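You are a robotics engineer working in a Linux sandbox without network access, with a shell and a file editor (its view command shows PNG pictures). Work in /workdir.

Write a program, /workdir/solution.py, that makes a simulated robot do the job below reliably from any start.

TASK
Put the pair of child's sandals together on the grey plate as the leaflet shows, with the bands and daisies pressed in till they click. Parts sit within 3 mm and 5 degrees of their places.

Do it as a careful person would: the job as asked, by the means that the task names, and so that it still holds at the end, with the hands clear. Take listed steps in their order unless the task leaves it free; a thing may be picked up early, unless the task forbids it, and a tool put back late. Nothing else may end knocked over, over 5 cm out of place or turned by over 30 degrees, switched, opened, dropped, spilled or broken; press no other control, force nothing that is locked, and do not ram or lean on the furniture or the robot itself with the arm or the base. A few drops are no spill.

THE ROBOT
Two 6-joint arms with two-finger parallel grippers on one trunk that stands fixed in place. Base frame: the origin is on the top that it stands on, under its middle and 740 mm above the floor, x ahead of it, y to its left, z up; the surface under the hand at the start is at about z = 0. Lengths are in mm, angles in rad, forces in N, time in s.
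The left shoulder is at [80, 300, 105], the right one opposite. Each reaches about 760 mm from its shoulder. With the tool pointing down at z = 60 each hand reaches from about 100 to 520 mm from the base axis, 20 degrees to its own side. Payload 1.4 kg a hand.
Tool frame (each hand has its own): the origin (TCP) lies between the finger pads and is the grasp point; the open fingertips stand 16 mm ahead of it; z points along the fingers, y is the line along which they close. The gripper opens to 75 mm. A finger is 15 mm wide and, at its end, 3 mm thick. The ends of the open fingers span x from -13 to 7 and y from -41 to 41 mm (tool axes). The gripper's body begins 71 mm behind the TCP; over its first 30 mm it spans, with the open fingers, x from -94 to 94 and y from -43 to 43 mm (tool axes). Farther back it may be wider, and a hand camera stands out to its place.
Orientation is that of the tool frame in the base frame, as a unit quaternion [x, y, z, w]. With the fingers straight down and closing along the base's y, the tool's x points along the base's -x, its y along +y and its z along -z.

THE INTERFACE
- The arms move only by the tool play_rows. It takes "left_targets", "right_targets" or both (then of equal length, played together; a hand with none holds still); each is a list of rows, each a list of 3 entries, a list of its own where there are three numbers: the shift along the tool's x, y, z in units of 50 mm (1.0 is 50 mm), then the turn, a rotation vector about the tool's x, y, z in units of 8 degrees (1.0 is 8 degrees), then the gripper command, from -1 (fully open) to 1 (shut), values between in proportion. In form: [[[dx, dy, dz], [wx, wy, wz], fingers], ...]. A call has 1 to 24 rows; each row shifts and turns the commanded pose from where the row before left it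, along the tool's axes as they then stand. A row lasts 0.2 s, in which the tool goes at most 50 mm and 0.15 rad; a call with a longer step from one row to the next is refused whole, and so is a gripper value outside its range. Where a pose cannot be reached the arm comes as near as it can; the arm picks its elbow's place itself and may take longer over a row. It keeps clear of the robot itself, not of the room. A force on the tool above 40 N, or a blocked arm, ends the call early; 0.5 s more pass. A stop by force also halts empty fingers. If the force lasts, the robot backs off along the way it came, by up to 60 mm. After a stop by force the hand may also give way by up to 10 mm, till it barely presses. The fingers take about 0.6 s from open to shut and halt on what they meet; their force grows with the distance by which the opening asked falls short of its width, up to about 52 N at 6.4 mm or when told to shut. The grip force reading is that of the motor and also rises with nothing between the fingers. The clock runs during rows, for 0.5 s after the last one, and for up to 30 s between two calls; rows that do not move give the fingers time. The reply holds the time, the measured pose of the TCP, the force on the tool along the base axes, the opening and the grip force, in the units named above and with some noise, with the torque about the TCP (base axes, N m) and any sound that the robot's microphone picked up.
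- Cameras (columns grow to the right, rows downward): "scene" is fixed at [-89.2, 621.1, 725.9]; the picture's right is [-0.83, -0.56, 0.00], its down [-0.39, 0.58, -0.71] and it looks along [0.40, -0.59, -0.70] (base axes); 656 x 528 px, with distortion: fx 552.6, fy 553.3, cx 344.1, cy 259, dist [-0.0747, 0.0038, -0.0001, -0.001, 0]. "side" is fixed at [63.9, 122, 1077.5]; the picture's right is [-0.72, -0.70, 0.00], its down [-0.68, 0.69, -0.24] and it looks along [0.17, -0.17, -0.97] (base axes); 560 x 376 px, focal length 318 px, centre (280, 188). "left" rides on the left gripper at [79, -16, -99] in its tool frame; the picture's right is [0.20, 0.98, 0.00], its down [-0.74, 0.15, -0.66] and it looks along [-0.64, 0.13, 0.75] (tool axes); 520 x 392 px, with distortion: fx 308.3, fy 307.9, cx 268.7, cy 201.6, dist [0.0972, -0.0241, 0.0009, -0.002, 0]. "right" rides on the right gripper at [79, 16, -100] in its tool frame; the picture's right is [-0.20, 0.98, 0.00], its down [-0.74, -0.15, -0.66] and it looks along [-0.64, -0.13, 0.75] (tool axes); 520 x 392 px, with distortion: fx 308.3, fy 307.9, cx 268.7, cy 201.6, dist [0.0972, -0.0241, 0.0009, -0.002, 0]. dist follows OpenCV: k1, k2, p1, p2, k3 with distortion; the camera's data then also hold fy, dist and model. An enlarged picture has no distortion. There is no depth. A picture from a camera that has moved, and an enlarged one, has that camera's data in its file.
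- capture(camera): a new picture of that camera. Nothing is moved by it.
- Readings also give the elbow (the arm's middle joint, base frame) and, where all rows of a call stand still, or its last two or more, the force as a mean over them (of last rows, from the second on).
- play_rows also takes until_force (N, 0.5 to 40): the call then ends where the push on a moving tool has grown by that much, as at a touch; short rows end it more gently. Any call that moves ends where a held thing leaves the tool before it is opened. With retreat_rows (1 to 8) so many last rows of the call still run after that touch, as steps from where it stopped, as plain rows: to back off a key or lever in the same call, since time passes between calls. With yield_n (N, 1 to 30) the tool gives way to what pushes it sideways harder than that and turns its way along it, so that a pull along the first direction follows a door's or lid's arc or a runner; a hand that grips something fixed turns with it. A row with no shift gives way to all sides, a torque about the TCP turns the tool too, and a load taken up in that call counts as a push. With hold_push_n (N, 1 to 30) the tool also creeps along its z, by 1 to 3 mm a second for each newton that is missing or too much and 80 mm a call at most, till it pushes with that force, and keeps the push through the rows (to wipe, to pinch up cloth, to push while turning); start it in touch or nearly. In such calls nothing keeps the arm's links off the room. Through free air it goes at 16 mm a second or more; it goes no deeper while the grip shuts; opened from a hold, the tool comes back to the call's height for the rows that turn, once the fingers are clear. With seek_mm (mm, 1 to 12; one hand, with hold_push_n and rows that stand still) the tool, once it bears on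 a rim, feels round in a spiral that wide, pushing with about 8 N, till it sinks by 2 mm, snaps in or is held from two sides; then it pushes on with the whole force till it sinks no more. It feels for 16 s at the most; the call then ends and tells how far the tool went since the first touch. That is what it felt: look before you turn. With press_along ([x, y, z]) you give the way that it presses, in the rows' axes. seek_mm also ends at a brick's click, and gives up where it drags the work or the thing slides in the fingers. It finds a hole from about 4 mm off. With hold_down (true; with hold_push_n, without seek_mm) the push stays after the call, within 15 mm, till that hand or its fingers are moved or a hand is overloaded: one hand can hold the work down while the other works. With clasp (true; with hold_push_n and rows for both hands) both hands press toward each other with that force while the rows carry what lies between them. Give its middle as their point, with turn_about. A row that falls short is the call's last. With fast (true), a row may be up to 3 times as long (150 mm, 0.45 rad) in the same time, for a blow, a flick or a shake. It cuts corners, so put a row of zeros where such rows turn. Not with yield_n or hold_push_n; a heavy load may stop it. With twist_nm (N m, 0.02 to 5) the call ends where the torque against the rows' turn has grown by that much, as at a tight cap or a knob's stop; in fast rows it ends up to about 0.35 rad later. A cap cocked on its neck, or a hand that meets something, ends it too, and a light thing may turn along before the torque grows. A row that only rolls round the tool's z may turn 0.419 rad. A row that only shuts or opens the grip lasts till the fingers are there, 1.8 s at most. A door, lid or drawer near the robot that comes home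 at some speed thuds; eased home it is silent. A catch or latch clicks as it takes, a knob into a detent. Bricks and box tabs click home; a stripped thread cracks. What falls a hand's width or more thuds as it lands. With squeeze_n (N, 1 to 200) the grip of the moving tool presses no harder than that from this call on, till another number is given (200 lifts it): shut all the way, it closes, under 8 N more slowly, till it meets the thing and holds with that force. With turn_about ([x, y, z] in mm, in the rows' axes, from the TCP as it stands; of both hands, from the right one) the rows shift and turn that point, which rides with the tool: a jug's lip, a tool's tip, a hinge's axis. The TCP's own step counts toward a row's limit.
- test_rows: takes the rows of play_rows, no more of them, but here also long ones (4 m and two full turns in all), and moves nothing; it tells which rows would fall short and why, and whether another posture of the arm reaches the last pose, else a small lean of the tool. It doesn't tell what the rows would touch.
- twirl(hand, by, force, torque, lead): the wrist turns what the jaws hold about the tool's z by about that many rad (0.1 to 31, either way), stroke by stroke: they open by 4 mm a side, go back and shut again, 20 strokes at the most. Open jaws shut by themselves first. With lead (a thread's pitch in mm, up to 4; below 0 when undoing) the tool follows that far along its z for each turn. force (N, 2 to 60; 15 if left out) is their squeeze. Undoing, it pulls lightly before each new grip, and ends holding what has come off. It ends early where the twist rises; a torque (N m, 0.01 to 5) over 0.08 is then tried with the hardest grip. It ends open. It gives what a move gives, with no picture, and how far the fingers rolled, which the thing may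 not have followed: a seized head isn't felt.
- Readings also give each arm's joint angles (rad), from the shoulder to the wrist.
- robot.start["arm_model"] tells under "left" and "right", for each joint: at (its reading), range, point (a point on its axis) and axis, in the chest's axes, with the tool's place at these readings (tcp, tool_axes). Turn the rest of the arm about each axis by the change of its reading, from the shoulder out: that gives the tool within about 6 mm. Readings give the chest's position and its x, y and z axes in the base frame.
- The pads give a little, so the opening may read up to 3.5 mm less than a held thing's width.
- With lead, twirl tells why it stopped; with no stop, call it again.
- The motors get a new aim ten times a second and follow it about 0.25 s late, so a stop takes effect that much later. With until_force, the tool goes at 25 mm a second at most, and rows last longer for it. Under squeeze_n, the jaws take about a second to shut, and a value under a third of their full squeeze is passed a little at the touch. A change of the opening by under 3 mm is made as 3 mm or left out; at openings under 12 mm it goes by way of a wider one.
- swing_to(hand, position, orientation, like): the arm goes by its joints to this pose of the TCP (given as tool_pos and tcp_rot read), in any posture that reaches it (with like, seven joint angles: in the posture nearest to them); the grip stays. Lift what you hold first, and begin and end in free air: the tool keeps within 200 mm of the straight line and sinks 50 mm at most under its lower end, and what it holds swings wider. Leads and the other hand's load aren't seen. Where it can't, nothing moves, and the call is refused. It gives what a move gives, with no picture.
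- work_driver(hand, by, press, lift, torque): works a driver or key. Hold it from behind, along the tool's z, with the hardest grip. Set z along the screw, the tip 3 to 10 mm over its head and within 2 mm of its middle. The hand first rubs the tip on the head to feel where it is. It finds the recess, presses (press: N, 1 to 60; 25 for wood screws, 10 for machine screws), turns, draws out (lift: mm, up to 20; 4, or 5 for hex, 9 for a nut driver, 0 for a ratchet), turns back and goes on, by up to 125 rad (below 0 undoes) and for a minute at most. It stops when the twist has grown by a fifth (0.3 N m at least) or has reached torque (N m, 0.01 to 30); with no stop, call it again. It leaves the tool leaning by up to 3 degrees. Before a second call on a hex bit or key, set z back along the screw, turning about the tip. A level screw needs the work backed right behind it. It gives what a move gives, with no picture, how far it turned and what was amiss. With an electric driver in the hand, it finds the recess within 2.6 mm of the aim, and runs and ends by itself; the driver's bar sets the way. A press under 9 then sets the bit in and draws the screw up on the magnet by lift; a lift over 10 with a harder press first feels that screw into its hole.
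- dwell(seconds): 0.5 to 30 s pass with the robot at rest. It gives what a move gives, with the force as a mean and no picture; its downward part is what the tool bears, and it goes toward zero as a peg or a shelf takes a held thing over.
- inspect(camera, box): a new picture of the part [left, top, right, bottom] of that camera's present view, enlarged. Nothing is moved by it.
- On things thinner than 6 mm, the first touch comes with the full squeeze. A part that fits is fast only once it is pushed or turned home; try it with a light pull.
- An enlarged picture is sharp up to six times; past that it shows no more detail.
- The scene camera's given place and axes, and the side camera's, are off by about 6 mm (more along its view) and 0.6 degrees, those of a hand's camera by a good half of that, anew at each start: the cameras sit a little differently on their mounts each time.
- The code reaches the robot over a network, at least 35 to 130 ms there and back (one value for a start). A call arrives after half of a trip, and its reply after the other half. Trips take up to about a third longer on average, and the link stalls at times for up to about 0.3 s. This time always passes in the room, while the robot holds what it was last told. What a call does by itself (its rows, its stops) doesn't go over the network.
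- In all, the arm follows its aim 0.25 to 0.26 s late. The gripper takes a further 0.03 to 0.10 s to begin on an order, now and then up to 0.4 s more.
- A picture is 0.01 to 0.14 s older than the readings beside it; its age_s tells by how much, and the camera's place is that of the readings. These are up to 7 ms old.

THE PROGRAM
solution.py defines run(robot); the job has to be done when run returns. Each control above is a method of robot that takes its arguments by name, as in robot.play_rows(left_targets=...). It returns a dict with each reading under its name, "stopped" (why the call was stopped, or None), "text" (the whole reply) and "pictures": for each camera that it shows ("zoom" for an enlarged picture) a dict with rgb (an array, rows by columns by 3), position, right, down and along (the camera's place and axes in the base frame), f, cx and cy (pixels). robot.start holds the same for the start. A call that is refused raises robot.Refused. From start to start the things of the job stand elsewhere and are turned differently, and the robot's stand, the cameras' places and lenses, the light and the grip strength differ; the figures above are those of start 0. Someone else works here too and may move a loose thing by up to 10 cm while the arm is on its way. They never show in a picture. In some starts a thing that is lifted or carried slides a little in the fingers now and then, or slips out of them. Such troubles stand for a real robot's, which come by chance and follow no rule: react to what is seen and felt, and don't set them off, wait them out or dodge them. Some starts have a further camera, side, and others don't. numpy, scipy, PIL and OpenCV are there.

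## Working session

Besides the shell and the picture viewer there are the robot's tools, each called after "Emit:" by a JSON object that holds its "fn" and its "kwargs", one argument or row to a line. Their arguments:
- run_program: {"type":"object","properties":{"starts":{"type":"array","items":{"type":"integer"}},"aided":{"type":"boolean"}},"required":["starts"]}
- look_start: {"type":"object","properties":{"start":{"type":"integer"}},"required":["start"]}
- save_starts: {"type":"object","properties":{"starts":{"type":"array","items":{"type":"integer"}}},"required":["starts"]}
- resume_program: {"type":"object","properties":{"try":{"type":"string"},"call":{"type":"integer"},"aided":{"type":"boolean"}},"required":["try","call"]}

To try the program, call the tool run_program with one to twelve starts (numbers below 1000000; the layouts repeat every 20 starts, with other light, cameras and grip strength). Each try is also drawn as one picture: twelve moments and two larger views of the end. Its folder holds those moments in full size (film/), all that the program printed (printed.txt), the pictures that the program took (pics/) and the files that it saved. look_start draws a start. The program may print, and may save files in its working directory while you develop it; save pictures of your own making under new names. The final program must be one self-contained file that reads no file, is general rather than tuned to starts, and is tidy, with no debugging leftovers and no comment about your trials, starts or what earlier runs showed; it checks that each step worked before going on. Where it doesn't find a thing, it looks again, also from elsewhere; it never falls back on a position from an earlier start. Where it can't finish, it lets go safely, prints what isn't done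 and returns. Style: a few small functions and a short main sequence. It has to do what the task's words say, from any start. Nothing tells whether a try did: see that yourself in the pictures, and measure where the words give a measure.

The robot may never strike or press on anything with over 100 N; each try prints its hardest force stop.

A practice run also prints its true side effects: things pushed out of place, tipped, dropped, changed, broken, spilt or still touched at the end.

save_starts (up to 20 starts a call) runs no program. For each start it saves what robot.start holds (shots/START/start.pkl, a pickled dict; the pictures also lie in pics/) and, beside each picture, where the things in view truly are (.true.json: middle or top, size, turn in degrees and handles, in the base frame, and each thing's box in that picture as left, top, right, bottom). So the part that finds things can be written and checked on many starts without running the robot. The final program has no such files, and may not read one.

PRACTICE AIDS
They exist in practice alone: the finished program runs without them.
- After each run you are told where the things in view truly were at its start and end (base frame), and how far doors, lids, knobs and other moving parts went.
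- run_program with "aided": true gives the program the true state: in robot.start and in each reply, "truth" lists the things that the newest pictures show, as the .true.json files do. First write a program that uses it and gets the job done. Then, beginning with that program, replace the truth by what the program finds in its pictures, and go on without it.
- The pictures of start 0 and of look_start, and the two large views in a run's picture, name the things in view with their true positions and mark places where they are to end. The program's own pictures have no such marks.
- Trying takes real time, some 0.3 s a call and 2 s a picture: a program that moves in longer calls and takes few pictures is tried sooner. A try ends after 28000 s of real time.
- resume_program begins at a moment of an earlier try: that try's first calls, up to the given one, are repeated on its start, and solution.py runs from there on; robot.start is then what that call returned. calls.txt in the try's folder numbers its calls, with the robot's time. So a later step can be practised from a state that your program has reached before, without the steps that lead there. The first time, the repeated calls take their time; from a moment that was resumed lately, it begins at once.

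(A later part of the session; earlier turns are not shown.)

View /workdir/pics/m2.png

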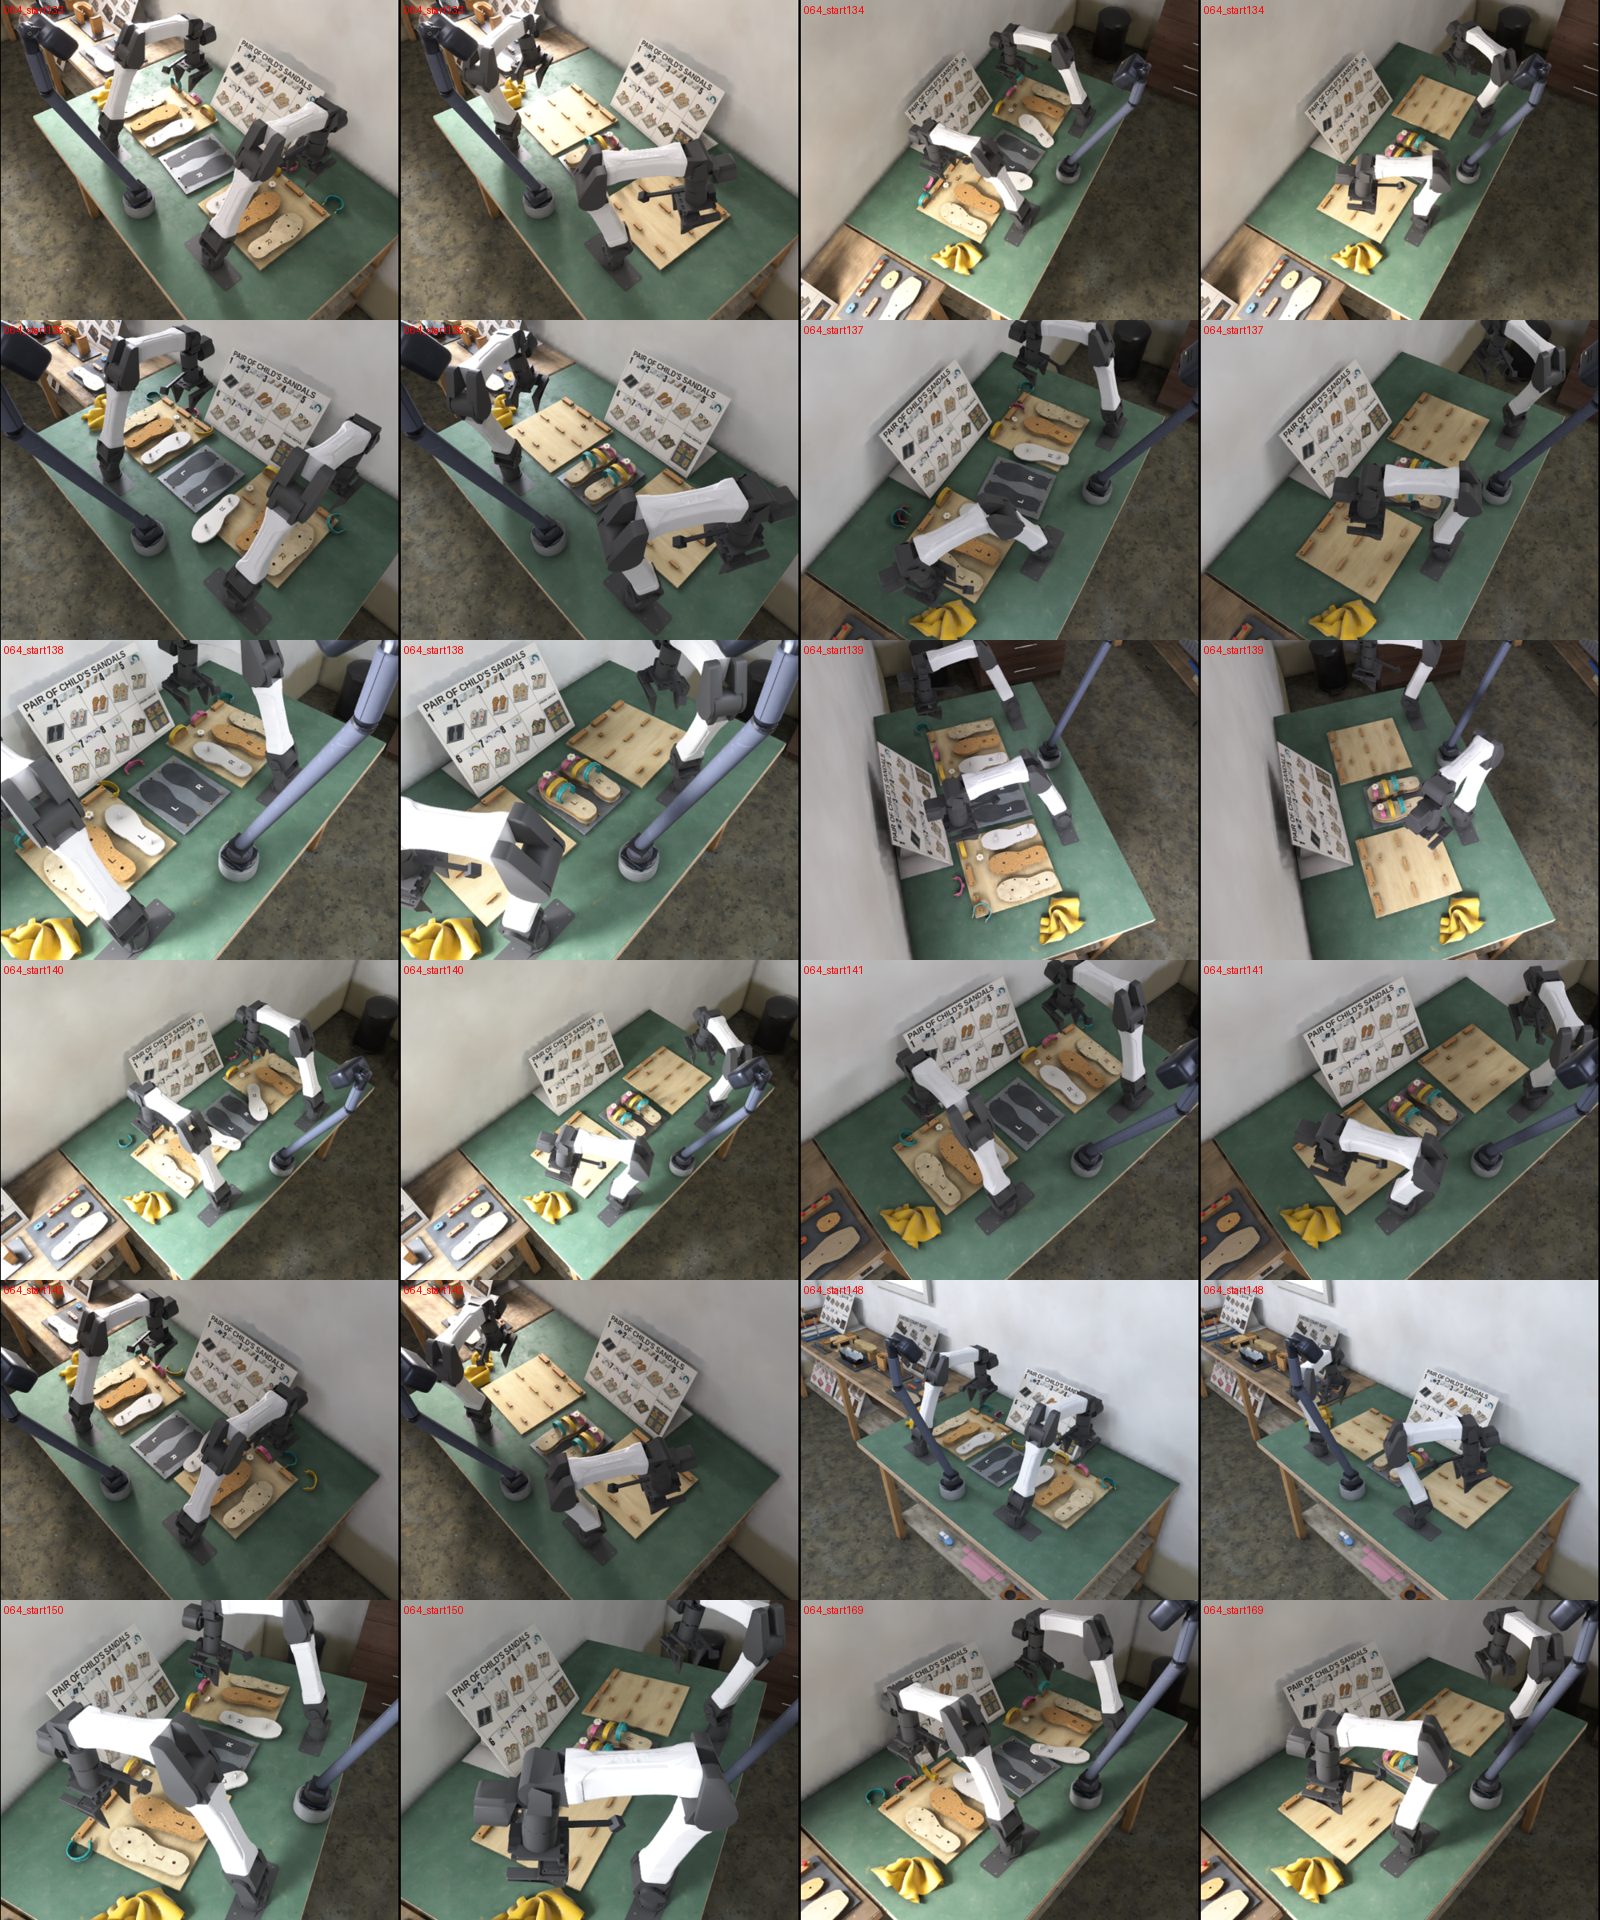

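```bash
cd /workdir && cat src/i_plan.py; grep -n "SANDAL\|grip \|way \|PART\|part" runs/064_start169/printed.txt | tail -60 | cut -c1-160
```

```text
# ---------------------------------------------------------------- choosing how to hold a part

STAND_OFF = 35
SYMMETRY = {'daisy': 6, **dict.fromkeys(BANDS, 2), **dict.fromkeys(SOLES, 1)}
ENTRY = {'tread': 8, 'cork': 19, 'footbed': 5, 'daisy': DAISY_PEG, **dict.fromkeys(BANDS, PEG_LENGTH)}
PARTED = {'instep': 10, 'middle': 10, 'toe': 6, 'daisy': 0}
UP = np.array([0, 0, 1.])
SKEWS = [(shift(z=12) @ nudge((0, 0, 0, x, 0, z)) @ shift(z=-12), cost)
         for turns, cost in (([(0, 0)], 0), (circle(.22, 8), 1.6), (circle(.45, 12), 5)) for x, z in turns]


def grips(kind, side):
    """Where fingers may close on a part: place, closing axis, approach, depth in the hand, width, opening, cost, fit for pressing."""
    if kind in SOLES:
        closing, lowest = (-.1 * SIDE[side], 1, 0), {'tread': .7, 'cork': 3, 'footbed': -1}[kind]
        for x, rise in itertools.product((-34, -46), (0, 1.5, 3)):
            yield (x, SIDE[side] * (6.6 + .1 * x), lowest + rise), closing, -UP, TIP, 55.7, 71, .4 * rise - .005 * x, True
    elif kind == 'daisy':
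        for k, (depth, opening, cost) in itertools.product(range(6), ((11, 38, 0), (13, 38, .3), (13.5, 32, 2))):
            yield UP * DAISY_THICKNESS / 2, turn('z', k * np.pi / 6)[:3, 0], -UP, depth, DAISY_WIDTH, opening, cost + .2 * (k % 2), True
    else:
        line, normals = arch(kind, side, 13)
        across = np.cross((line[-1] - line[0]), UP)
        for place, normal in zip(line[1:-1], normals[1:-1]):
            for depth, opening, cost in ((7, 31, .4), (11, 31, .65), (12.5, 24, 2)):
                yield place, across, -normal, depth, BAND_WIDTH, opening, cost + .03 * abs(place[1]), abs(place[1]) < 12
            for depth, opening, cost in ((11, 21, .55), (14, 21, .7), (17, 15, 3)):
                yield place, normal, (1, 0, 0), depth, BAND_WALL, opening, cost, False


def in_the_way(points, width, opening):
    """Whether points, given in the tool's frame, lie where the fingers come in or close."""
    x, y, z = np.moveaxis(points, -1, 0)
    front, back, thick = [np.interp(z, FINGER[::-1, 0], FINGER[::-1, k]) for k in (1, 2, 4)]
    beside = (abs(y) > max(width / 2 + 1.8, 6.5)) & (abs(y) < opening / 2 + thick + 2.5)
    return ((beside & (z < TIP + 1.5) & (x < front + 1.5) & (x > back - 1.5)) | (z < -55)).any(-1)


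class Grasps:
    """All ways to hold a part: the tool's poses in the part's frame, with the openings to come and to leave with."""

    def __init__(self, body):
        leans = np.arange(-24, 25, 8) if body.kind in SOLES else np.arange(-180, 180, 15)
        turns = (turn('y', leans * DEGREE)[:, None] @ turn('z', np.array([0, np.pi]))).reshape(-1, 4, 4)
        found = []
        for place, closing, approach, depth, width, opening, cost, presses in grips(body.kind, body.side):
            y = unit(np.array(closing, float))
            x = unit(np.cross(y, approach))
            poses = frame(np.c_[x, y, np.cross(x, y)], place) @ turns @ shift(z=-depth)
            for T, points in zip(poses, apply(inv(poses), some(body.shape.cloud, 500))):
                if body.kind not in BANDS or not in_the_way(points, width, opening):
                    stand_off = max(STAND_OFF, TIP + 12 - points[abs(points[:, 0] + 5) < 22, 2].min())
                    found.append((T, shift(z=-stand_off), width, opening, cost, presses, place))
        self.poses, self.back, self.widths, self.openings, self.costs, self.presses, self.places = map(np.array, zip(*found))
        self.before, self.releases = self.poses @ self.back, np.maximum(self.openings - 5, self.widths + 6)


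def difficulty(arm, relief, poses, openings, rise, steepest, reserve=.06, before=None):
    """What speaks against tool poses, from which the tool also has to draw back and to rise; infinite if much."""
    ways = [arm.angles(T) for T in (poses, poses @ shift(z=-STAND_OFF) if before is None else before, shift(z=rise) @ poses)]
    spare, tilt = np.min([arm.slack(angles) for angles in ways], 0), np.arccos(np.clip(-poses[:, 2, 2], -1, 1))
    costs = np.full(len(poses), np.inf)
    for opening in np.unique(openings):
        i = np.flatnonzero((spare > reserve) & (tilt < steepest * DEGREE) & (openings == opening) & ~folded(arm.side, ways[0]))
        for angles in ways[:2]:
            i = i[clear_of([relief], arm_balls(arm, angles[i], opening))]
        tips = gripper_balls(arm.side, poses[i], opening)[0][0]
        narrow = sum((tips[..., 2] < relief.under(tips, radius)).any(-1) for radius in (3, 5))
        stretched = ramp(np.min([angles[i, 2] for angles in ways], 0), .9, .45) ** 2
        costs[i] = (tilt[i] / (.7 * steepest * DEGREE)) ** 2 + .04 / spare[i] + .5 * narrow + 2.5 * stretched
    return costs


class Planner:
    """Finds the grasps by which one part gets from where it is into its place; after each setback, somewhat other ones."""

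    def __init__(self, rig, body, goal, relief, setbacks):
        self.arms, self.body, self.relief, self.grasps, self.setbacks = rig.arms, body, relief, Grasps(body), setbacks
        self.goals = goal @ turn('z', np.arange(SYMMETRY[body.kind]) * 2 * np.pi / SYMMETRY[body.kind])
        usable = np.flatnonzero(self.grasps.presses)
        self.fitting = {side: np.full(len(self.grasps.poses), np.inf) for side in SIDE}
        for side in SIDE:
            self.fitting[side][usable] = self.fit_costs(side, self.grasps.poses[usable], usable).min(0)

    def fit_costs(self, side, poses, i, raised=2, steepest=46, reserve=.08):
        """For each of the part's equal places, what speaks against setting it in with these grasps."""
        limits = self.grasps.releases[i], ENTRY[self.body.kind] + 25, steepest, reserve
        return np.array([difficulty(self.arms[side], self.relief, shift(z=raised) @ goal @ poses, *limits)
                         for goal in self.goals]) + self.grasps.costs[i]

    def pick_costs(self, side, T, skew=np.eye(4)):
        grasps, poses = self.grasps, T @ self.grasps.poses @ skew
        return difficulty(self.arms[side], self.relief, poses, grasps.openings, 30, 85, before=poses @ grasps.back) + grasps.costs

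    def nearest_goal(self, side, held, i):
        """Which of the equal places suits a part that is held so, or None."""
        costs = self.fit_costs(side, held[None], [i], 4, 58, .03)[:, 0]
        return int(costs.argmin()) if self.grasps.presses[i] and np.isfinite(costs.min()) else None

    def meeting(self, giver, held, i, j):
        """A pose of the part in free air at which the other hand can take it with grasp j, or None."""
        random, n = np.random.default_rng(self.setbacks), 2500
        poses = frame(Rotation.random(n, random).as_matrix(), random.uniform((220, -100, 120), (400, 100, 230), (n, 3)))
        giving, taking = self.arms[giver], self.arms[other(giver)]
        ways = [(arm, arm.angles(poses @ G), self.grasps.openings[k]) for arm, G, k in (
            (giving, held, i), (giving, held @ shift(z=-STAND_OFF), i), (taking, self.grasps.poses[j], j), (taking, self.grasps.before[j], j))]
        spare = np.min([arm.slack(angles) for arm, angles, _ in ways], 0)
        against_white = (poses @ self.grasps.poses[j] @ taking.mount.T)[:, 2, 2] * (self.body.kind == 'daisy')
        for k in np.argsort(poses[:, 2, 3] / 600 - np.minimum(spare, .35) + .1 * against_white)[:12]:
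            balls = [arm_balls(arm, angles[k:k + 1], opening) for arm, angles, opening in ways]
            if (spare[k] > .1 and not any(folded(arm.side, angles[k]) for arm, angles, _ in ways)
                    and all(clear_of([self.relief], groups, 12)[0] for groups in balls)
                    and clear_of([Balls((centres[0], radius) for centres, radius in balls[0])], balls[2])[0]):
                return poses[k]
        return None

    def takeovers(self, giver, held, i, costs, tries):
        """The grasps of the other hand, the cheapest first, that leave room for the giving one, each with a meeting."""
        grasps, taker = self.grasps, other(giver)
        giving = Balls(gripper_balls(giver, held, grasps.openings[i]) + gripper_balls(giver, held, grasps.widths[i]))
        facing = grasps.poses[:, :3, 2] @ held[:3, 2]
        apart = (facing < .5) & ((length(grasps.places - grasps.places[i]) > 16) | (self.body.kind == 'daisy'))
        order = np.flatnonzero(apart & np.isfinite(costs))
        order = order[np.argsort(costs[order] + np.random.default_rng(self.setbacks).random(len(order)) * bool(self.setbacks))]
        for room, j in itertools.product((1, -1), order[:tries]):
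            way = (grasps.poses[[j]], grasps.widths[j]), (between(grasps.before[j], grasps.poses[j], 4), grasps.openings[j])
            if all(clear_of([giving], gripper_balls(taker, *stage), room).all() for stage in way):
                meeting = self.meeting(giver, held, i, j)
                if meeting is not None:
                    yield j, meeting

    def handover(self, giver, held, i, twice=True):
        """The other hand's grasp and the meeting, on the way to a grasp that sets the part in; or None."""
        taker = other(giver)
        for step in self.takeovers(giver, held, i, self.fitting[taker], 40):
            return step
        away = np.random.default_rng(0).random(len(self.grasps.costs)) + self.grasps.presses * (self.body.kind in BANDS)
        for j, meeting in itertools.islice(self.takeovers(giver, held, i, away, 200 * twice), 12):
            if self.handover(taker, self.grasps.poses[j], j, False):
                return j, meeting
        return None

    def lies_loose(self):
        """Whether it is a small part whose pegs stand in no holes, so that it may be turned and pushed."""
        T = self.body.pose.T
        return self.body.kind not in SOLES and not (T[2, 2] > .95 and T[2, 3] > 15)

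    def is_hemmed_in(self):
        costs = (self.pick_costs(side, self.body.pose.T, skew) for skew, _ in SKEWS for side in SIDE)
        return self.lies_loose() and not any(np.isfinite(cost).any() for cost in costs)

    def pick(self, shunned=()):
        """The hand and the grasp to pick the part up with, and how much askew to come if there is no room to come straight."""
        sole, T, skews = self.body.kind in SOLES, self.body.pose.T, SKEWS if self.lies_loose() else SKEWS[:1]
        costs = {side: np.array([self.pick_costs(side, T, skew) + cost for skew, cost in skews]) for side in SIDE}
        for side, i in shunned:
            costs[side] += 2 * (length(self.grasps.poses[:, :3, 3] - self.grasps.poses[i, :3, 3]) < 6)
        picks = sorted((cost + min(self.fitting[side][i], 4 + 4 * sole), side, i)
                       for side in SIDE for i, cost in enumerate(costs[side].min(0)) if np.isfinite(cost))
        if not picks:
            raise Trouble('no grasp reaches it')
        side, i = next(((side, i) for twice, (_, side, i) in itertools.product((False, True), picks[:80])
                        if sole or np.isfinite(self.fitting[side][i]) or self.handover(side, self.grasps.poses[i], i, twice)), picks[0][1:])
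        return side, i, SKEWS[costs[side][:, i].argmin()][0]

    def pressing(self):
        """The hand to push the part down with, and its pose around the crown.

        A loose band leans over if the soft wrist swerves. So the wrist belongs right over the fingertips,
        and these side by side across the band."""
        grid = itertools.product(range(-24, 25, 2), (0, -3, 3, -7, 7, -12, 12, -18, 18), range(0, 360, 30))
        sideways, forward, roll = np.array(list(grid)).T * DEGREE
        leans = frame(self.goals[0, :3, :3]) @ turn('y', forward) @ turn('x', np.pi + sideways) @ turn('z', roll)
        touches = leans @ shift(x=np.clip(50 * leans[:, 2, 0], -5, 5), z=-TIP)
        crown, options = apply(self.body.pose.T, self.body.shape.crown), []
        for side, arm in self.arms.items():
            poses = shift(*crown) @ touches
            wrists = (arm.base() @ links(side, np.nan_to_num(arm.angles(poses)))[3])[:, :2, 3]
            costs = difficulty(arm, self.relief, poses, np.full(len(poses), PARTED[self.body.kind]), 30, 35)
            costs += length(wrists - crown[:2]) / 15 + 8 * abs(forward) + 2 * abs(np.cos(roll))
            options.append((costs.min() + length(crown - arm.foot[:3, 3]) / 300, side, touches[costs.argmin()]))
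        cost, side, touch = min(options)
        if np.isinf(cost):
            raise Trouble('no hand reaches it')
        return side, touch

    def strokes(self, points, n=40000):
        """Random free ways for shut fingertips to run into the points: the first poses, and the shifts from there."""
        random = np.random.default_rng(self.setbacks)
        headings, rolls = turn('z', random.uniform(0, 2 * np.pi, n)), turn('z', random.choice([0, 0, 2, 2, 1, 3], n) * np.pi / 2)
        behind = ((points - points.mean(0)) @ headings[:, :3, 0].T).min(0) - random.uniform(3, 14, n)
        starts = (shift(*points.mean(0)) @ headings @ shift(behind, random.normal(0, 2, n), random.uniform(-3, 2, n))
                  @ turn('y', random.normal(np.pi, .3, n)) @ turn('x', random.normal(0, .1, n)) @ rolls @ shift(z=-TIP))
        moves = headings[:, None, :3, 0] * np.linspace(0, random.uniform(35, 130, n), 12, axis=1)[..., None]
        rings = np.concatenate([finger_rings(1), finger_rings(-1)], 1)
        fingers = apply(starts, np.vstack([*rings, *(rings[1:] + rings[:-1]) / 2]))
        free = ~Relief([self.body]).hits(fingers, FINE).any(1)
        for k in range(12):
            free[free] = ~self.relief.hits(fingers[free] + moves[free, k, None], FINE).any(1)
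        return starts[free], moves[free]

    def sweep(self):
        """The hand, and its poses before and after, to push the part out to more open ground."""
        points = apply(self.body.pose.T, some(self.body.shape.cloud, 60))
        starts, moves = self.strokes(points)
        ends, options = points.mean(0) + moves[:, -1] - 8 * unit(moves[:, -1]), []
        jamming = self.relief.hits(points + 2 * UP + moves[:, :, None], 0).mean(2).max(1)
        hemming = self.relief.under(ends[:, None] + at_height(circle(24), 0), 3).mean(1) - self.relief.under(ends, 0)
        costs = 60 * jamming + abs(hemming) / 3 + length(moves[:, -1]) / 200 + ramp(abs(ends[:, 0] - 300), 100, 200) * 3
        for k, (side, arm) in itertools.product(np.argsort(costs)[:60], self.arms.items()):
            poses = frame(position=moves[k] + 12 * UP) @ starts[k]
            options.append((costs[k] + difficulty(arm, self.relief, poses, np.zeros(12), 30, 60).max(), side, k))
        cost, side, k = min(options, default=(np.inf, None, None))
        if np.isinf(cost):
            raise Trouble('no finger gets behind it')
        return side, starts[k], shift(*moves[k, -1]) @ starts[k]

    def resting_place(self, side, held, i):
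        """A low pose on an even spot at which to put the part down, if possible so that it can then be set in."""
        random, n, sole = np.random.default_rng(self.setbacks), 6000, self.body.kind in SOLES
        spins = turn('z', random.uniform(0, 2 * np.pi, (2, n)))
        lying = np.eye(4) if sole else turn('y', np.pi - random.uniform(0, 1, n)) @ spins[1] @ frame(held[:3, :3].T)
        poses = shift(*random.uniform((150, -330), (430, 330), (n, 2)).T) @ spins[0] @ lying
        points = apply(poses, some(self.body.shape.cloud, 150))
        ground, height = self.relief.under(points, 5 if sole else 20), points[..., 2].mean(1) - points[..., 2].min(1)
        around = ground if sole else self.relief.under(points + at_height(circle(22, points.shape[1]), 0), 0)
        poses[:, 2, 3] += (ground - points[..., 2]).max(1)
        uneven = ground.max(1) - (around.mean(1) if sole else around.min(1)) + 2 * np.maximum(ground.max(1) - 17, 0) + .3 * height
        order = np.argsort(uneven + 99 * (self.arms[side].slack(self.arms[side].angles(poses @ held)) < .06))[:400]
        costs = difficulty(self.arms[side], self.relief, shift(z=2) @ poses[order] @ held, self.grasps.openings[[i] * 400], 40, 85)
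        poses = poses[order[np.isfinite(costs)]]
        for T in poses[:150]:
            if any(np.isfinite(self.pick_costs(hand, shift(z=1) @ T) + self.fitting[hand]).any() for hand in SIDE):
                return T
        if not len(poses):
            raise Trouble('there is no room to put it down')
        return poses[0]
185:[456] grip right width 15.4 for 16.0 force 27.8
187:[461] way right 2
216:[516] grip left width 6.5 for 3.15 force 46.4
222:[535] grip right width 15.4 for 16.0 force 28.2
224:[544] way right 2
242:[578] way left 2
255:[601] grip right width 15.4 for 16.0 force 27.0
257:[606] way right 2
287:[661] grip right width 15.4 for 16.0 force 26.6
317:[720] grip left width 3.8 for 3.15 force 29.1
320:[725] way left 2
326:[743] grip right width 15.1 for 16.0 force 25.9
328:[752] way right 2
345:[786] way left 2
359:[812] grip right width 22.7 for 23.0 force 27.8
361:[821] way left 2
394:[884] grip left width 23.0 for 23.0 force 27.4
398:[889] way left 2
404:[917] grip left width 22.7 for 23.0 force 27.9
426:[965] SANDAL left ['left'] [-2.2  0.3  0.   0.  -0.   1. ]
427:[971] way right 2
429:[972] SANDAL left ['right'] [-2.4  0.6  0.   0.  -0.   1. ]
431:[975] SANDAL left ['right'] [-2.3  0.6  0.   0.  -0.   1. ]
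432:[979] grip right 57.2
434:[980] SANDAL left ['right'] [-2.2  1.2  0.   0.  -0.   1. ]
436:[981] SANDAL left ['right'] [-2.2  1.2  0.   0.  -0.   1. ]
438:[982] SANDAL left ['right'] [-2.   1.2  0.   0.  -0.   1. ]
440:[983] SANDAL left ['right'] [-1.9  1.3  0.  -0.  -0.   1. ]
441:[989] way right 2
443:[992] SANDAL left ['left'] [-1.8  1.5  0.   0.  -0.   1.4]
444:[998] way right 2
446:[999] SANDAL left ['right'] [-2.   1.4 -0.  -0.  -0.   1.3]
448:[1002] SANDAL left ['right'] [-2.   1.3  0.   0.  -0.   1. ]
449:[1006] grip right 57.2
451:[1007] SANDAL left ['right'] [-2.3  1.5 -0.  -0.  -0.   1.1]
453:[1008] SANDAL left ['right'] [-2.4  1.5  0.  -0.  -0.   1.2]
455:[1009] SANDAL left ['right'] [-2.4  1.5  0.  -0.  -0.   1.2]
457:[1010] SANDAL left ['right'] [-2.4  1.5 -0.  -0.  -0.   1.2]
458:[1016] way right 2
460:[1019] SANDAL left ['left'] [-1.1  1.1  0.  -0.  -0.   0.8]
461:[1025] way right 2
463:[1026] SANDAL left ['right'] [-1.9  1.3  0.  -0.  -0.   1.3]
465:[1029] SANDAL left ['right'] [-1.9  1.3 -0.  -0.  -0.   1.3]
466:[1033] grip right 57.2
468:[1034] SANDAL left ['right'] [-2.   1.2  0.  -0.  -0.   1.3]
470:[1035] SANDAL left ['right'] [-2.   1.2  0.  -0.  -0.   1.3]
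472:[1036] SANDAL left ['right'] [-2.   1.2  0.  -0.  -0.   1.4]
474:[1037] SANDAL left ['right'] [-2.   1.2  0.  -0.  -0.   1.4]
475:[1043] way right 2
477:[1046] SANDAL left ['left'] [-1.4  1.4 -0.  -0.  -0.   1.6]
478:[1052] way right 2
480:[1053] SANDAL left ['right'] [-1.7  1.2  0.  -0.  -0.   1.6]
482:[1056] SANDAL left ['right'] [-1.6  1.3 -0.  -0.  -0.   1.8]
483:[1060] grip right 57.8
485:[1061] SANDAL left ['right'] [-1.7  1.   0.  -0.  -0.   2. ]
487:[1062] SANDAL left ['right'] [-1.7  0.9  0.  -0.  -0.   2. ]
489:[1063] SANDAL left ['right'] [-1.7  0.9  0.  -0.  -0.   2. ]
491:[1064] SANDAL left ['right'] [-1.7  0.9  0.  -0.  -0.   2. ]
492:[1070] way right 2
494:[1071] SANDAL right ['right'] [-0.8  0.3  0.   0.  -0.  -0.8]
```

```bash
cd /workdir && cat src/h_room.py; cat dev/devrun.py; cat dev/drops.py
```

```text
# ---------------------------------------------------------------- keeping clear

FINE, COARSE = 1, 5
SWEEP = (560, 560, 480, 330, 260, 170)
MARGINS = (18, 13, 6, 0), (9, 9, 4, 0)


@functools.cache
def gripper_skin(side, opening):
    """Points on a gripper: close together on the fingertips, wide apart on the rest."""
    def skin(pieces, spacing):
        faces = [piece[corners] for piece in pieces for corners in ConvexHull(piece).simplices]
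        return thin_out(np.vstack([fill(face, spacing) for face in faces]), spacing)

    pieces = gripper_pieces(side, opening)
    tips, rest = skin([pieces[0], pieces[3]], 2.5), skin(pieces[1:3] + pieces[4:], 8)
    return np.vstack([tips, rest[rest[:, 2] > -14]]), rest[rest[:, 2] <= -14]


def gripper_balls(side, T, opening):
    return list(zip([apply(T, points) for points in gripper_skin(side, int(opening + .9))], (FINE, COARSE)))


def arm_balls(arm, angles, opening, load=None):
    """An arm and what it holds as groups of balls: their centres and their radius."""
    tool = arm.base() @ links(arm.side, angles)[-1]
    carried = [(apply(tool @ load.pose.T, some(load.shape.cloud, 400)), COARSE)] if load else []
    return gripper_balls(arm.side, tool, opening) + [(arm.limbs(angles), LIMB)] + carried


def folded(side, angles):
    """Whether the hand's camera comes too near its own forearm."""
    frames = links(side, angles)
    return length(apply(frames[2], LIMBS[1][1]) - apply(frames[-1], [(88, -16 * SIDE[side], -110)])).min(-1) < 75


class Balls:
    """Groups of balls that stand still."""

    def __init__(self, groups):
        self.trees = [(cKDTree(centres), radius) for centres, radius in groups]

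    def hits(self, points, radius):
        hit = np.zeros(points.shape[:-1], bool)
        for tree, own in self.trees:
            reach = radius + own + 2
            near = ((points > tree.mins - reach) & (points < tree.maxes + reach)).all(-1)
            hit[near] |= tree.query(points[near], distance_upper_bound=reach)[0] < reach
        return hit


class Relief:
    """How high things stand over the table, for each square mm."""
    CORNER, SIZE = np.array([-250, -850]), np.array([1100, 1700])

    def __init__(self, bodies):
        clouds = [apply(body.where(), body.shape.cloud) for body in bodies if not body.holder]
        wall = along(np.array([165, -900, 700]), np.array([165, 900, 700]), 1)
        clouds += [apply(body.pose.T, wall) for body in bodies if body.kind == 'leaflet']
        clouds += [at_height(circle(55, 200) + (x, y), top) for x, y, top in ((0, 0, 900), (60, 300, 140), (60, -300, 140))]
        points, heights = np.vstack(clouds), np.zeros(self.SIZE, np.float32)
        np.maximum.at(heights, self.cells(points), points[:, 2])
        self.widened = {0: cv2.morphologyEx(heights, cv2.MORPH_CLOSE, np.ones((6, 6), np.uint8)[1:, 1:])}

    def cells(self, points):
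        return tuple(np.clip(points[..., k] - self.CORNER[k], 0, self.SIZE[k] - 1).astype(int) for k in (0, 1))

    def under(self, points, radius):
        if radius not in self.widened:
            self.widened[radius] = cv2.dilate(self.widened[0], np.ones((2 * radius + 1,) * 2, np.uint8))
        return self.widened[radius][self.cells(points)]

    def hits(self, points, radius):
        return points[..., 2] < self.under(points, radius) + radius - FINE


def clear_of(obstacles, groups, extra=0):
    """For each of many postures, whether its balls touch none of the obstacles."""
    clear = np.ones(len(groups[0][0]), bool)
    for obstacle, (centres, radius) in itertools.product(obstacles, groups):
        clear[clear] = ~obstacle.hits(centres[clear], radius + extra).any(-1)
    return clear


def free_way(arm, start, end, obstacles, opening, load, margins):
    """Joint angles that lead from start to end, with the more room to spare the farther they are from both; or None."""
    def free(steps):
        away = np.minimum(length((steps - start) * SWEEP), length((steps - end) * SWEEP))
        clear = (away < 50) | ~folded(arm.side, steps) & (arm.slack(steps) > .03)
        for beyond, extra in zip((160, 110, 60, 15), margins):
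            i = np.flatnonzero(clear & (away > beyond))
            clear[i], away[i] = clear_of(obstacles, arm_balls(arm, steps[i], opening, load), extra), 0
        return clear

    random, ends = np.random.default_rng(0), np.array([start, end])
    raised = np.vstack([ends + by * np.array([0, -1, .5, 0, 0, 0]) for by in (.1, .2, .45)])
    stops = np.vstack([raised, inverse(arm.side, links(arm.side, ends)[-1] @ shift(z=-30)), REST,
                       np.tile(raised, (4, 1)) + random.normal(0, .15, (24, 6)), raised.mean(0) + random.normal(0, .4, (40, 6))])
    stops = stops[arm.slack(stops) > .03]
    stops, checked = np.vstack([ends, stops[free(stops)]]), set()
    costs = length((stops[:, None] - stops) * SWEEP) + 60
    for _ in range(250):
        way, towards = [0], dijkstra(costs, indices=1, return_predecessors=True)[1]
        while way[-1] > 1 or len(way) == 1:
            way.append(towards[way[-1]])
        if way[-1] < 0:
            return None
        for a, b in zip(way, way[1:]):
            steps = np.linspace(stops[a], stops[b], int(costs[a, b] / 12))
            if (a, b) not in checked and not (free(steps[::4]).all() and free(steps).all()):
                costs[a, b] = costs[b, a] = np.inf
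                break
            checked.add((a, b))
        else:
            return list(stops[way[1:]])
    return None


def vantage(arm, now, points, obstacles, screens, backdrop, distances, other_eyes):
    """Free joint angles from which a hand's camera sees the points past the screens.

    The best come first: those that look from another side than the other eyes, and not against the backdrop."""
    random, n, middle = np.random.default_rng(0), 4000, points.mean(0)
    distance, tilt = random.uniform(*distances, n), np.arccos(random.uniform(.3, 1, n))
    cameras = (shift(*middle) @ turn('z', random.uniform(0, 2 * np.pi, n)) @ turn('y', np.pi - tilt)
               @ turn('z', random.uniform(0, 2 * np.pi, n)) @ shift(z=-distance) @ turn('x', random.uniform(-.35, 0, n)))
    angles = arm.angles(cameras @ inv(arm.mount.T))
    keep = np.flatnonzero((arm.slack(angles) > .08) & ~folded(arm.side, angles))[:600]
    cameras, angles, eyes = cameras[keep], angles[keep], cameras[keep, :3, 3]
    u, v, depth = np.moveaxis(apply(inv(cameras), points), -1, 0)
    seen = (abs(u) < .75 * depth) & (v > -.58 * depth) & (v < .25 * depth) & ((v < -.12 * depth) | (abs(u) < .2 * depth))
    lines = points[:, None] + unit(eyes[:, None] - points)[:, :, None] * np.arange(12, 170, 6.)[:, None]
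    for screen in screens:
        seen &= ~screen.hits(lines, 0).any(-1)
    limbs = arm.limbs(angles)[:, None] - eyes[:, None, None]
    rays = unit(points - eyes[:, None])[:, :, None]
    seen &= ((length(np.cross(limbs, rays)) > LIMB) | ((limbs * rays).sum(-1) < 0)).all(-1)
    grazing = 2.5 * ramp(unit(eyes - middle)[:, 2], .65, .3)
    alike = sum(ramp(unit(eyes - middle) @ unit(eye - middle), .4, 1) for eye in other_eyes)
    seen_well = seen & ~backdrop.hits(points[:, None] + rays * np.arange(20, 400, 10.)[:, None], 0).any(-1)
    cost = 3 * (1 - seen_well.mean(1)) + 1.5 * alike + grazing + length(eyes - middle) / 300 + .05 * length(angles - now)
    for room, i in itertools.product((22, 13), np.argsort(cost)):
        if seen[i].mean() > .3 and clear_of(obstacles, arm_balls(arm, angles[i:i + 1], 75), room)[0]:
            yield angles[i]


import json,traceback
LOG=dict(n=0,pic=0,last=0,verbose=1)
def dbg(*a):
    print(f"[{LOG['n']}]",*a)
    if a[0]=='TROUBLE': LOG['troubles']=LOG.get('troubles',0)+1
def dbg_miss(p): dbg('   miss',mmdeg(inv(p.goal()@p.turned)@p.hands.pose_of(p.body)).round(1),round(p.miss()[0],1))
def dbg_way(side,way):
    if not way or len(way)>1: dbg('way',side,way and len(way))
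def dbg_text(r):
    t=[l for l in r['text'].split('\n') if not any(l.startswith(k) for k in ('left','right','chest','clock'))]
    dbg('TEXT',t,{k:v for k,v in r.items() if not k.startswith(('left','right','chest','clock','text','pictures','truth','stopped'))})
def dbg_refine(views,bodies,before,S):
    LOG['pic']+=1
    dbg(' refine',LOG['pic'],' | '.join('%s %.2f/%d %s'%(b.kind,*support(S,b),np.round(werr(b.origin(views[0].postures),T),1).tolist() if i<2 else '') for i,(b,T) in enumerate(zip(bodies,before))))
    dump('r%03d'%LOG['pic'],tile([cv2.resize(overlay(v,bodies,S,grip=True),(520,392),interpolation=cv2.INTER_AREA) for v in views],len(views)))
TRUTH={}
def dbg_record(hands,views,body,beneath,sure):
    store('s%03d.pkl'%(LOG['pic']+1),(hands.scene,views,body,list(beneath),sure,list(TRUTH.values())),None,hands.scene.shapes)
class Counted:
    def __init__(s,r): s.r=r;s.start=r.start;s.Refused=r.Refused
    def __getattr__(s,k):
        def f(**kw):
            LOG['n']+=1
            if k not in('capture','inspect'): LOG['last']=LOG['n']
            r=getattr(s.r,k)(**kw)
            if r.get('pictures'): TRUTH.update({t['name']+str(np.sign(t['centre'][1]) if 0 else i if ('band' in t['name'] or 'daisy' in t['name']) else ''):t for i,t in enumerate(r.get('truth') or [])})
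            else: TRUTH.clear()
            if r.get('heard') or r.get('stopped'): LOG.setdefault('events',[]).append((LOG['n'],r.get('heard'),r.get('stopped')))
            if r.get('heard'): dbg('HEARD',r['heard'])
            return r
        return f
def checkpoint(hands,tag):
    store(f"cp{LOG['last']}.pkl",hands,hands.rig.robot,hands.scene.shapes);print('== checkpoint',LOG['last'],tag,'t=%.0f'%hands.rig.reply['clock'])
def begin(robot):
    robot=Counted(robot);cfg=json.load(open('/workdir/dev/cfg.json'))
    if cfg.get('cp') and robot.start['clock']>1:
        hands=fetch('/workdir/runs/%s/cp%d.pkl'%tuple(cfg['cp']),robot);LOG['n']=LOG['last']=cfg['cp'][1];hands.rig.__dict__.setdefault('lag',dict.fromkeys(SIDE,np.zeros(6)));hands.rig.__dict__.setdefault('clicks',0);hands.rig.__dict__.setdefault('pops',0);hands.rig.read(robot.start)
        shapes=hands.scene.shapes=make_shapes()
        for k,b in hands.scene.bodies.items(): b.shape=shapes[k if k[1] else k[0]];b.local=getattr(b,'local',np.eye(4))
    else:
        rig=Rig(robot);hands=Hands(rig,survey(rig))
    return hands,cfg
def dbg_error(e):
    if 'hands' in LOG and type(e) is not Enough: store('t%d.pkl'%LOG['n'],LOG['hands'],LOG['hands'].rig.robot,LOG['hands'].scene.shapes)
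    if type(e) not in (Trouble,Enough): traceback.print_exc(file=sys.stdout,limit=-3);LOG['errors']=LOG.get('errors',0)+1
class Enough(Exception): pass
def dbg_part(p):
    LOG['hands']=p.hands;n=sum(b.pose is p.plate.pose for b in p.scene.others(p.plate))
    checkpoint(p.hands,(n,p.body.kind,p.body.side))
    if n>=LOG['cfg'].get('last',14): raise Enough('enough')
real_run,real_survey,real_order,real_Rig=run,survey,in_order,Rig
def run(robot):
    global survey,in_order
    robot=Counted(robot);cfg=LOG['cfg']=json.load(open('/workdir/dev/cfg.json'))
    if cfg.get('cp') and robot.start['clock']>1:
        hands,_=begin(robot.r)
        try:
            for p in real_order(hands):
                if p.body.pose is not p.plate.pose: dbg_part(p);p.assemble()
            make_fast(hands)
            for side in SIDE: Sandal(hands,side).square_up()
        except Exception as e: dbg_error(e);print('STOPPED',e)
        withdraw(hands)
    else: real_run(robot)
    print('.'+' '*1450)
    print('clicks',LOG['hands'].rig.clicks,'troubles',LOG.get('troubles',0),'errors',LOG.get('errors',0),'heard',[(n,h) for n,h,_ in LOG.get('events',[]) if h and h!='snap'])
import sys; sys.path.insert(0,'/workdir')
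import solution as S, numpy as np, cv2, time
from solution import *
def load(run,cp):
    h=fetch('/workdir/runs/%s/cp%d.pkl'%(run,cp));shapes=h.scene.shapes=make_shapes()
    for k,b in h.scene.bodies.items(): b.shape=shapes[k if k[1] else k[0]]
    return h
def settle(body,relief,xy,rng):
    cloud=body.shape.cloud;c=body.shape.centre
    T=shift(*xy,0)@frame(Rotation.random(1,rng).as_matrix()[0])@shift(*-c)
    def drop(Ts):
        p=apply(Ts,cloud);Ts=Ts.copy();Ts[:,2,3]+=(relief.under(p,0)-p[...,2]).max(1);return Ts
    T=drop(T[None])[0]
    for it in range(40):
        m=apply(T,c);Ts=shift(*m)@frame(Rotation.from_rotvec(rng.normal(0,.12,(30,3))).as_matrix(),rng.normal(0,1.,(30,3)))@shift(*-m)@T
        Ts=drop(np.r_[T[None],Ts]);z=(Ts@np.r_[c,1])[:,2];z[0]-=.05;T=Ts[z.argmin()]
    return T
if __name__=='__main__':
    run,cp,kind,N=sys.argv[1],int(sys.argv[2]),sys.argv[3],int(sys.argv[4])
    h=load(run,cp);rng=np.random.default_rng(1)
    side=next(s for s in SIDE if h.scene.bodies[kind,s].pose is not h.scene.bodies['plate',None].pose)
    p=Part(h,kind,side);body=p.body;relief=Relief(h.scene.others(body));plate=p.plate.pose.T
    plan=Planner(h.rig,body,p.goal(),relief,0);plan.handover=lambda *a:True
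    im=cv2.cvtColor(np.clip(relief.widened[0]*3+40,0,255).astype(np.uint8),cv2.COLOR_GRAY2BGR);im=cv2.resize(im,None,fx=2,fy=2);bad=[]
    for n in range(N):
        xy=apply(plate,(rng.uniform(-60,230),rng.uniform(-230,230),0))[:2]
        body.pose.T=T=settle(body,relief,xy,rng)
        try: plan.pick();ok=True
        except Trouble: ok=False;bad.append(T)
        m=apply(T,body.shape.centre);cv2.circle(im,tuple(int(2*v) for v in (m[:2]-relief.CORNER)[::-1]),5,(0,200,0) if ok else (0,0,255),-1)
    print(kind,'no grasp',len(bad),'of',N);np.save('/workdir/dev/bad_%s.npy'%kind,bad)
    x,y=(plate[:2,3]-relief.CORNER).astype(int)*2
    cv2.imwrite('/workdir/pics/drops_%s.png'%kind,im[x-300:x+560,y-560:y+560][::-1,::-1])
```

```bash
cd /workdir && ls runs/064_start169/cp* && grep -n checkpoint runs/064_start169/printed.txt | tail -3 && cat src/e_robot.py && ls runs/064_start169/ | tail -30
```

```text
runs/064_start169/cp140.pkl
runs/064_start169/cp181.pkl
runs/064_start169/cp226.pkl
runs/064_start169/cp272.pkl
runs/064_start169/cp315.pkl
runs/064_start169/cp356.pkl
runs/064_start169/cp440.pkl
runs/064_start169/cp502.pkl
runs/064_start169/cp587.pkl
runs/064_start169/cp647.pkl
runs/064_start169/cp706.pkl
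runs/064_start169/cp795.pkl
runs/064_start169/cp869.pkl
runs/064_start169/cp87.pkl
312:== checkpoint 706 (11, 'toe', 'left') t=856
353:== checkpoint 795 (12, 'daisy', 'right') t=974
389:== checkpoint 869 (13, 'daisy', 'left') t=1066


# ---------------------------------------------------------------- moving and looking

DEAD_BAND = np.array([.5, 3, 1.2, 6.2, 7, 7]) / 1000
OUT_OF_REACH = 'a place is out of reach'


class Trouble(Exception):
    """A step that did not work."""


def other(side):
    return 'left' if side == 'right' else 'right'


def angles_read(reply, side):
    return np.array(reply[side + '_joint angles'])[[0, 1, 3, 4, 5, 6]]


def between(A, B, n):
    """Poses on the straight way from A to B, without A."""
    way, shares = six(inv(A) @ B), np.arange(1, n + 1) / n
    return np.array([A @ nudge(way * share) for share in shares])


def rows_needed(poses, step):
    moves = np.array([six(T) for T in inv(poses[:-1]) @ poses[1:]])
    return int(len(moves) * max(length(moves[:, :3]).max() / step, length(moves[:, 3:]).max() / .14)) + 1


def lag_after(lag, commands):
    """How far each joint's command lies ahead of its reading, held back by friction, after it followed these commands."""
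    commands = np.nan_to_num(commands)
    for step in np.diff(commands, axis=0):
        lag = np.clip(lag + step, -DEAD_BAND, DEAD_BAND)
    return lag + .33 * np.clip(commands[-1] - lag, -.015, .015)


class Rig:
    """The robot and its latest readings. It is given true poses and joint angles, not those that its motors read."""

    def __init__(self, robot):
        self.robot, self.postures = robot, {}
        self.lenses = {side: robot.start['pictures'][side] for side in SIDE}
        self.arms = {side: Arm(side, inv(links(side, angles_read(robot.start, side))[-1]) @ camera_pose(lens))
                     for side, lens in self.lenses.items()}
        self.fingers, self.balance = dict.fromkeys(SIDE, -1.), dict.fromkeys(SIDE, 1.)
        self.lag, self.clicks, self.pops = dict.fromkeys(SIDE, np.zeros(6)), 0, 0
        self.read(robot.start)

    def listen(self, reply):
        self.clicks += any(sound in str(reply.get('heard')) for sound in ('snap', 'click'))
        self.pops += 'pop' in str(reply.get('heard'))
        return reply

    def read(self, reply):
        self.reply, self.postures = self.listen(reply), dict(self.postures)
        for side, arm in self.arms.items():
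            q, opening, before = angles_read(reply, side), reply[side + '_grip_width'], self.postures.get(side)
            if not before or abs(q - before.q).max() > .0015 or abs(opening - before.opening) > .5:
                self.postures[side] = Posture(arm, q, opening, before)

    def tool(self, side):
        return self.postures[side].tool()

    def opening(self, side):
        return self.reply[side + '_grip_width']

    def reading_for(self, side, angles):
        return angles - self.arms[side].bend(angles) - self.postures[side].play.value

    def commanded(self, side):
        return angles_read(self.reply, side) + self.lag[side]

    def play(self, side, poses, **options):
        """Plays rows from the commanded pose through the poses, and tells why the robot stopped, if it did."""
        poses = np.array([links(side, self.commanded(side))[-1], *poses])
        moves = [six(T) for T in inv(poses[:-1]) @ poses[1:]]
        rows = [[list(move[:3] / 50), list(move[3:] / DEGREE / 8), self.fingers[side]] for move in moves]
        for first in range(0, len(rows), 24):
            self.read(self.robot.play_rows(**{side + '_targets': rows[first:first + 24]}, **options))
            if self.reply['stopped'] or 'out of reach' in self.reply['text']:
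                self.lag[side] = np.zeros(6)
                if not self.reply['stopped']: dbg('SHORT', [l for l in self.reply['text'].split('\n') if 'out of reach' in l])  #D
                return self.reply['stopped'] or OUT_OF_REACH
        self.stay(side)
        self.lag[side] = lag_after(self.lag[side], inverse(side, poses) - angles_read(self.reply, side))
        return None

    def swing(self, side, path):
        """Moves by the joints through a list of joint angles."""
        corners, way = [self.commanded(side)] + [self.reading_for(side, angles) for angles in path], []
        for a, b in zip(corners, corners[1:]):
            way += list(np.linspace(a, b, rows_needed(links(side, np.linspace(a, b, 9))[-1], 45) + 1)[1:])
        return self.play(side, links(side, np.array(way))[-1])

    def go(self, side, T, step=15, **options):
        """Moves a tool straight to a pose as far as it reaches, by so many mm a row at most, and tells why it fell short."""
        way = self.arms[side].angles(between(self.tool(side), T, 10))
        reached = np.flatnonzero(self.arms[side].slack(way) > 0)
        if not len(reached):
            return OUT_OF_REACH
        now, aim = angles_read(self.reply, side), self.reading_for(side, way[reached[-1]])
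        lead = np.where(abs(aim - now) > .0015, DEAD_BAND * np.sign(aim - now), self.lag[side])
        ends = links(side, np.array([self.commanded(side), aim + lead]))[-1]
        return self.play(side, between(*ends, rows_needed(ends, step)), **options) or (OUT_OF_REACH if reached[-1] < 9 else None)

    def stay(self, side, **options):
        self.read(self.robot.play_rows(**{side + '_targets': [[[0, 0, 0], [0, 0, 0], self.fingers[side]]]}, **options))

    def set_fingers(self, side, opening, **options):
        self.fingers[side] = float(np.clip(1 - opening / 37.5, -1, 1))
        self.stay(side, **options)
        if not opening:
            self.stay(side)

    def look(self, side, points=None):
        """A picture of a hand's camera, enlarged around the points if some are given."""
        if points is None:
            reply = self.robot.capture(camera=side)
        else:
            lens = self.lenses[side]
            size = np.array(lens['rgb'].shape[1::-1])
            local = apply(inv(self.tool(side) @ self.arms[side].mount.T), points)
            uv = np.clip(local[:, :2] / local[:, 2:].clip(10) * lens['f'] + (lens['cx'], lens['cy']), 0, size)
            half = size / 2 * np.clip(((np.ptp(uv, axis=0) + 24) / size).max(), .25, 1)
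            middle = np.clip((uv.min(0) + uv.max(0)) / 2, half, size - half)
            reply = self.robot.inspect(camera=side, box=[int(round(v)) for v in (*(middle - half), *(middle + half))])
        return View(next(iter(self.listen(reply)['pictures'].values())), side, self.postures, self.balance[side])
s136.pkl
s137.pkl
s138.pkl
s139.pkl
s140.pkl
s141.pkl
s142.pkl
s143.pkl
s144.pkl
s145.pkl
s146.pkl
s147.pkl
s148.pkl
s149.pkl
s150.pkl
s151.pkl
s152.pkl
s153.pkl
s154.pkl
s155.pkl
s156.pkl
s157.pkl
s158.pkl
s159.pkl
s160.pkl
s161.pkl
s162.pkl
s163.pkl
s164.pkl
solution.py
```

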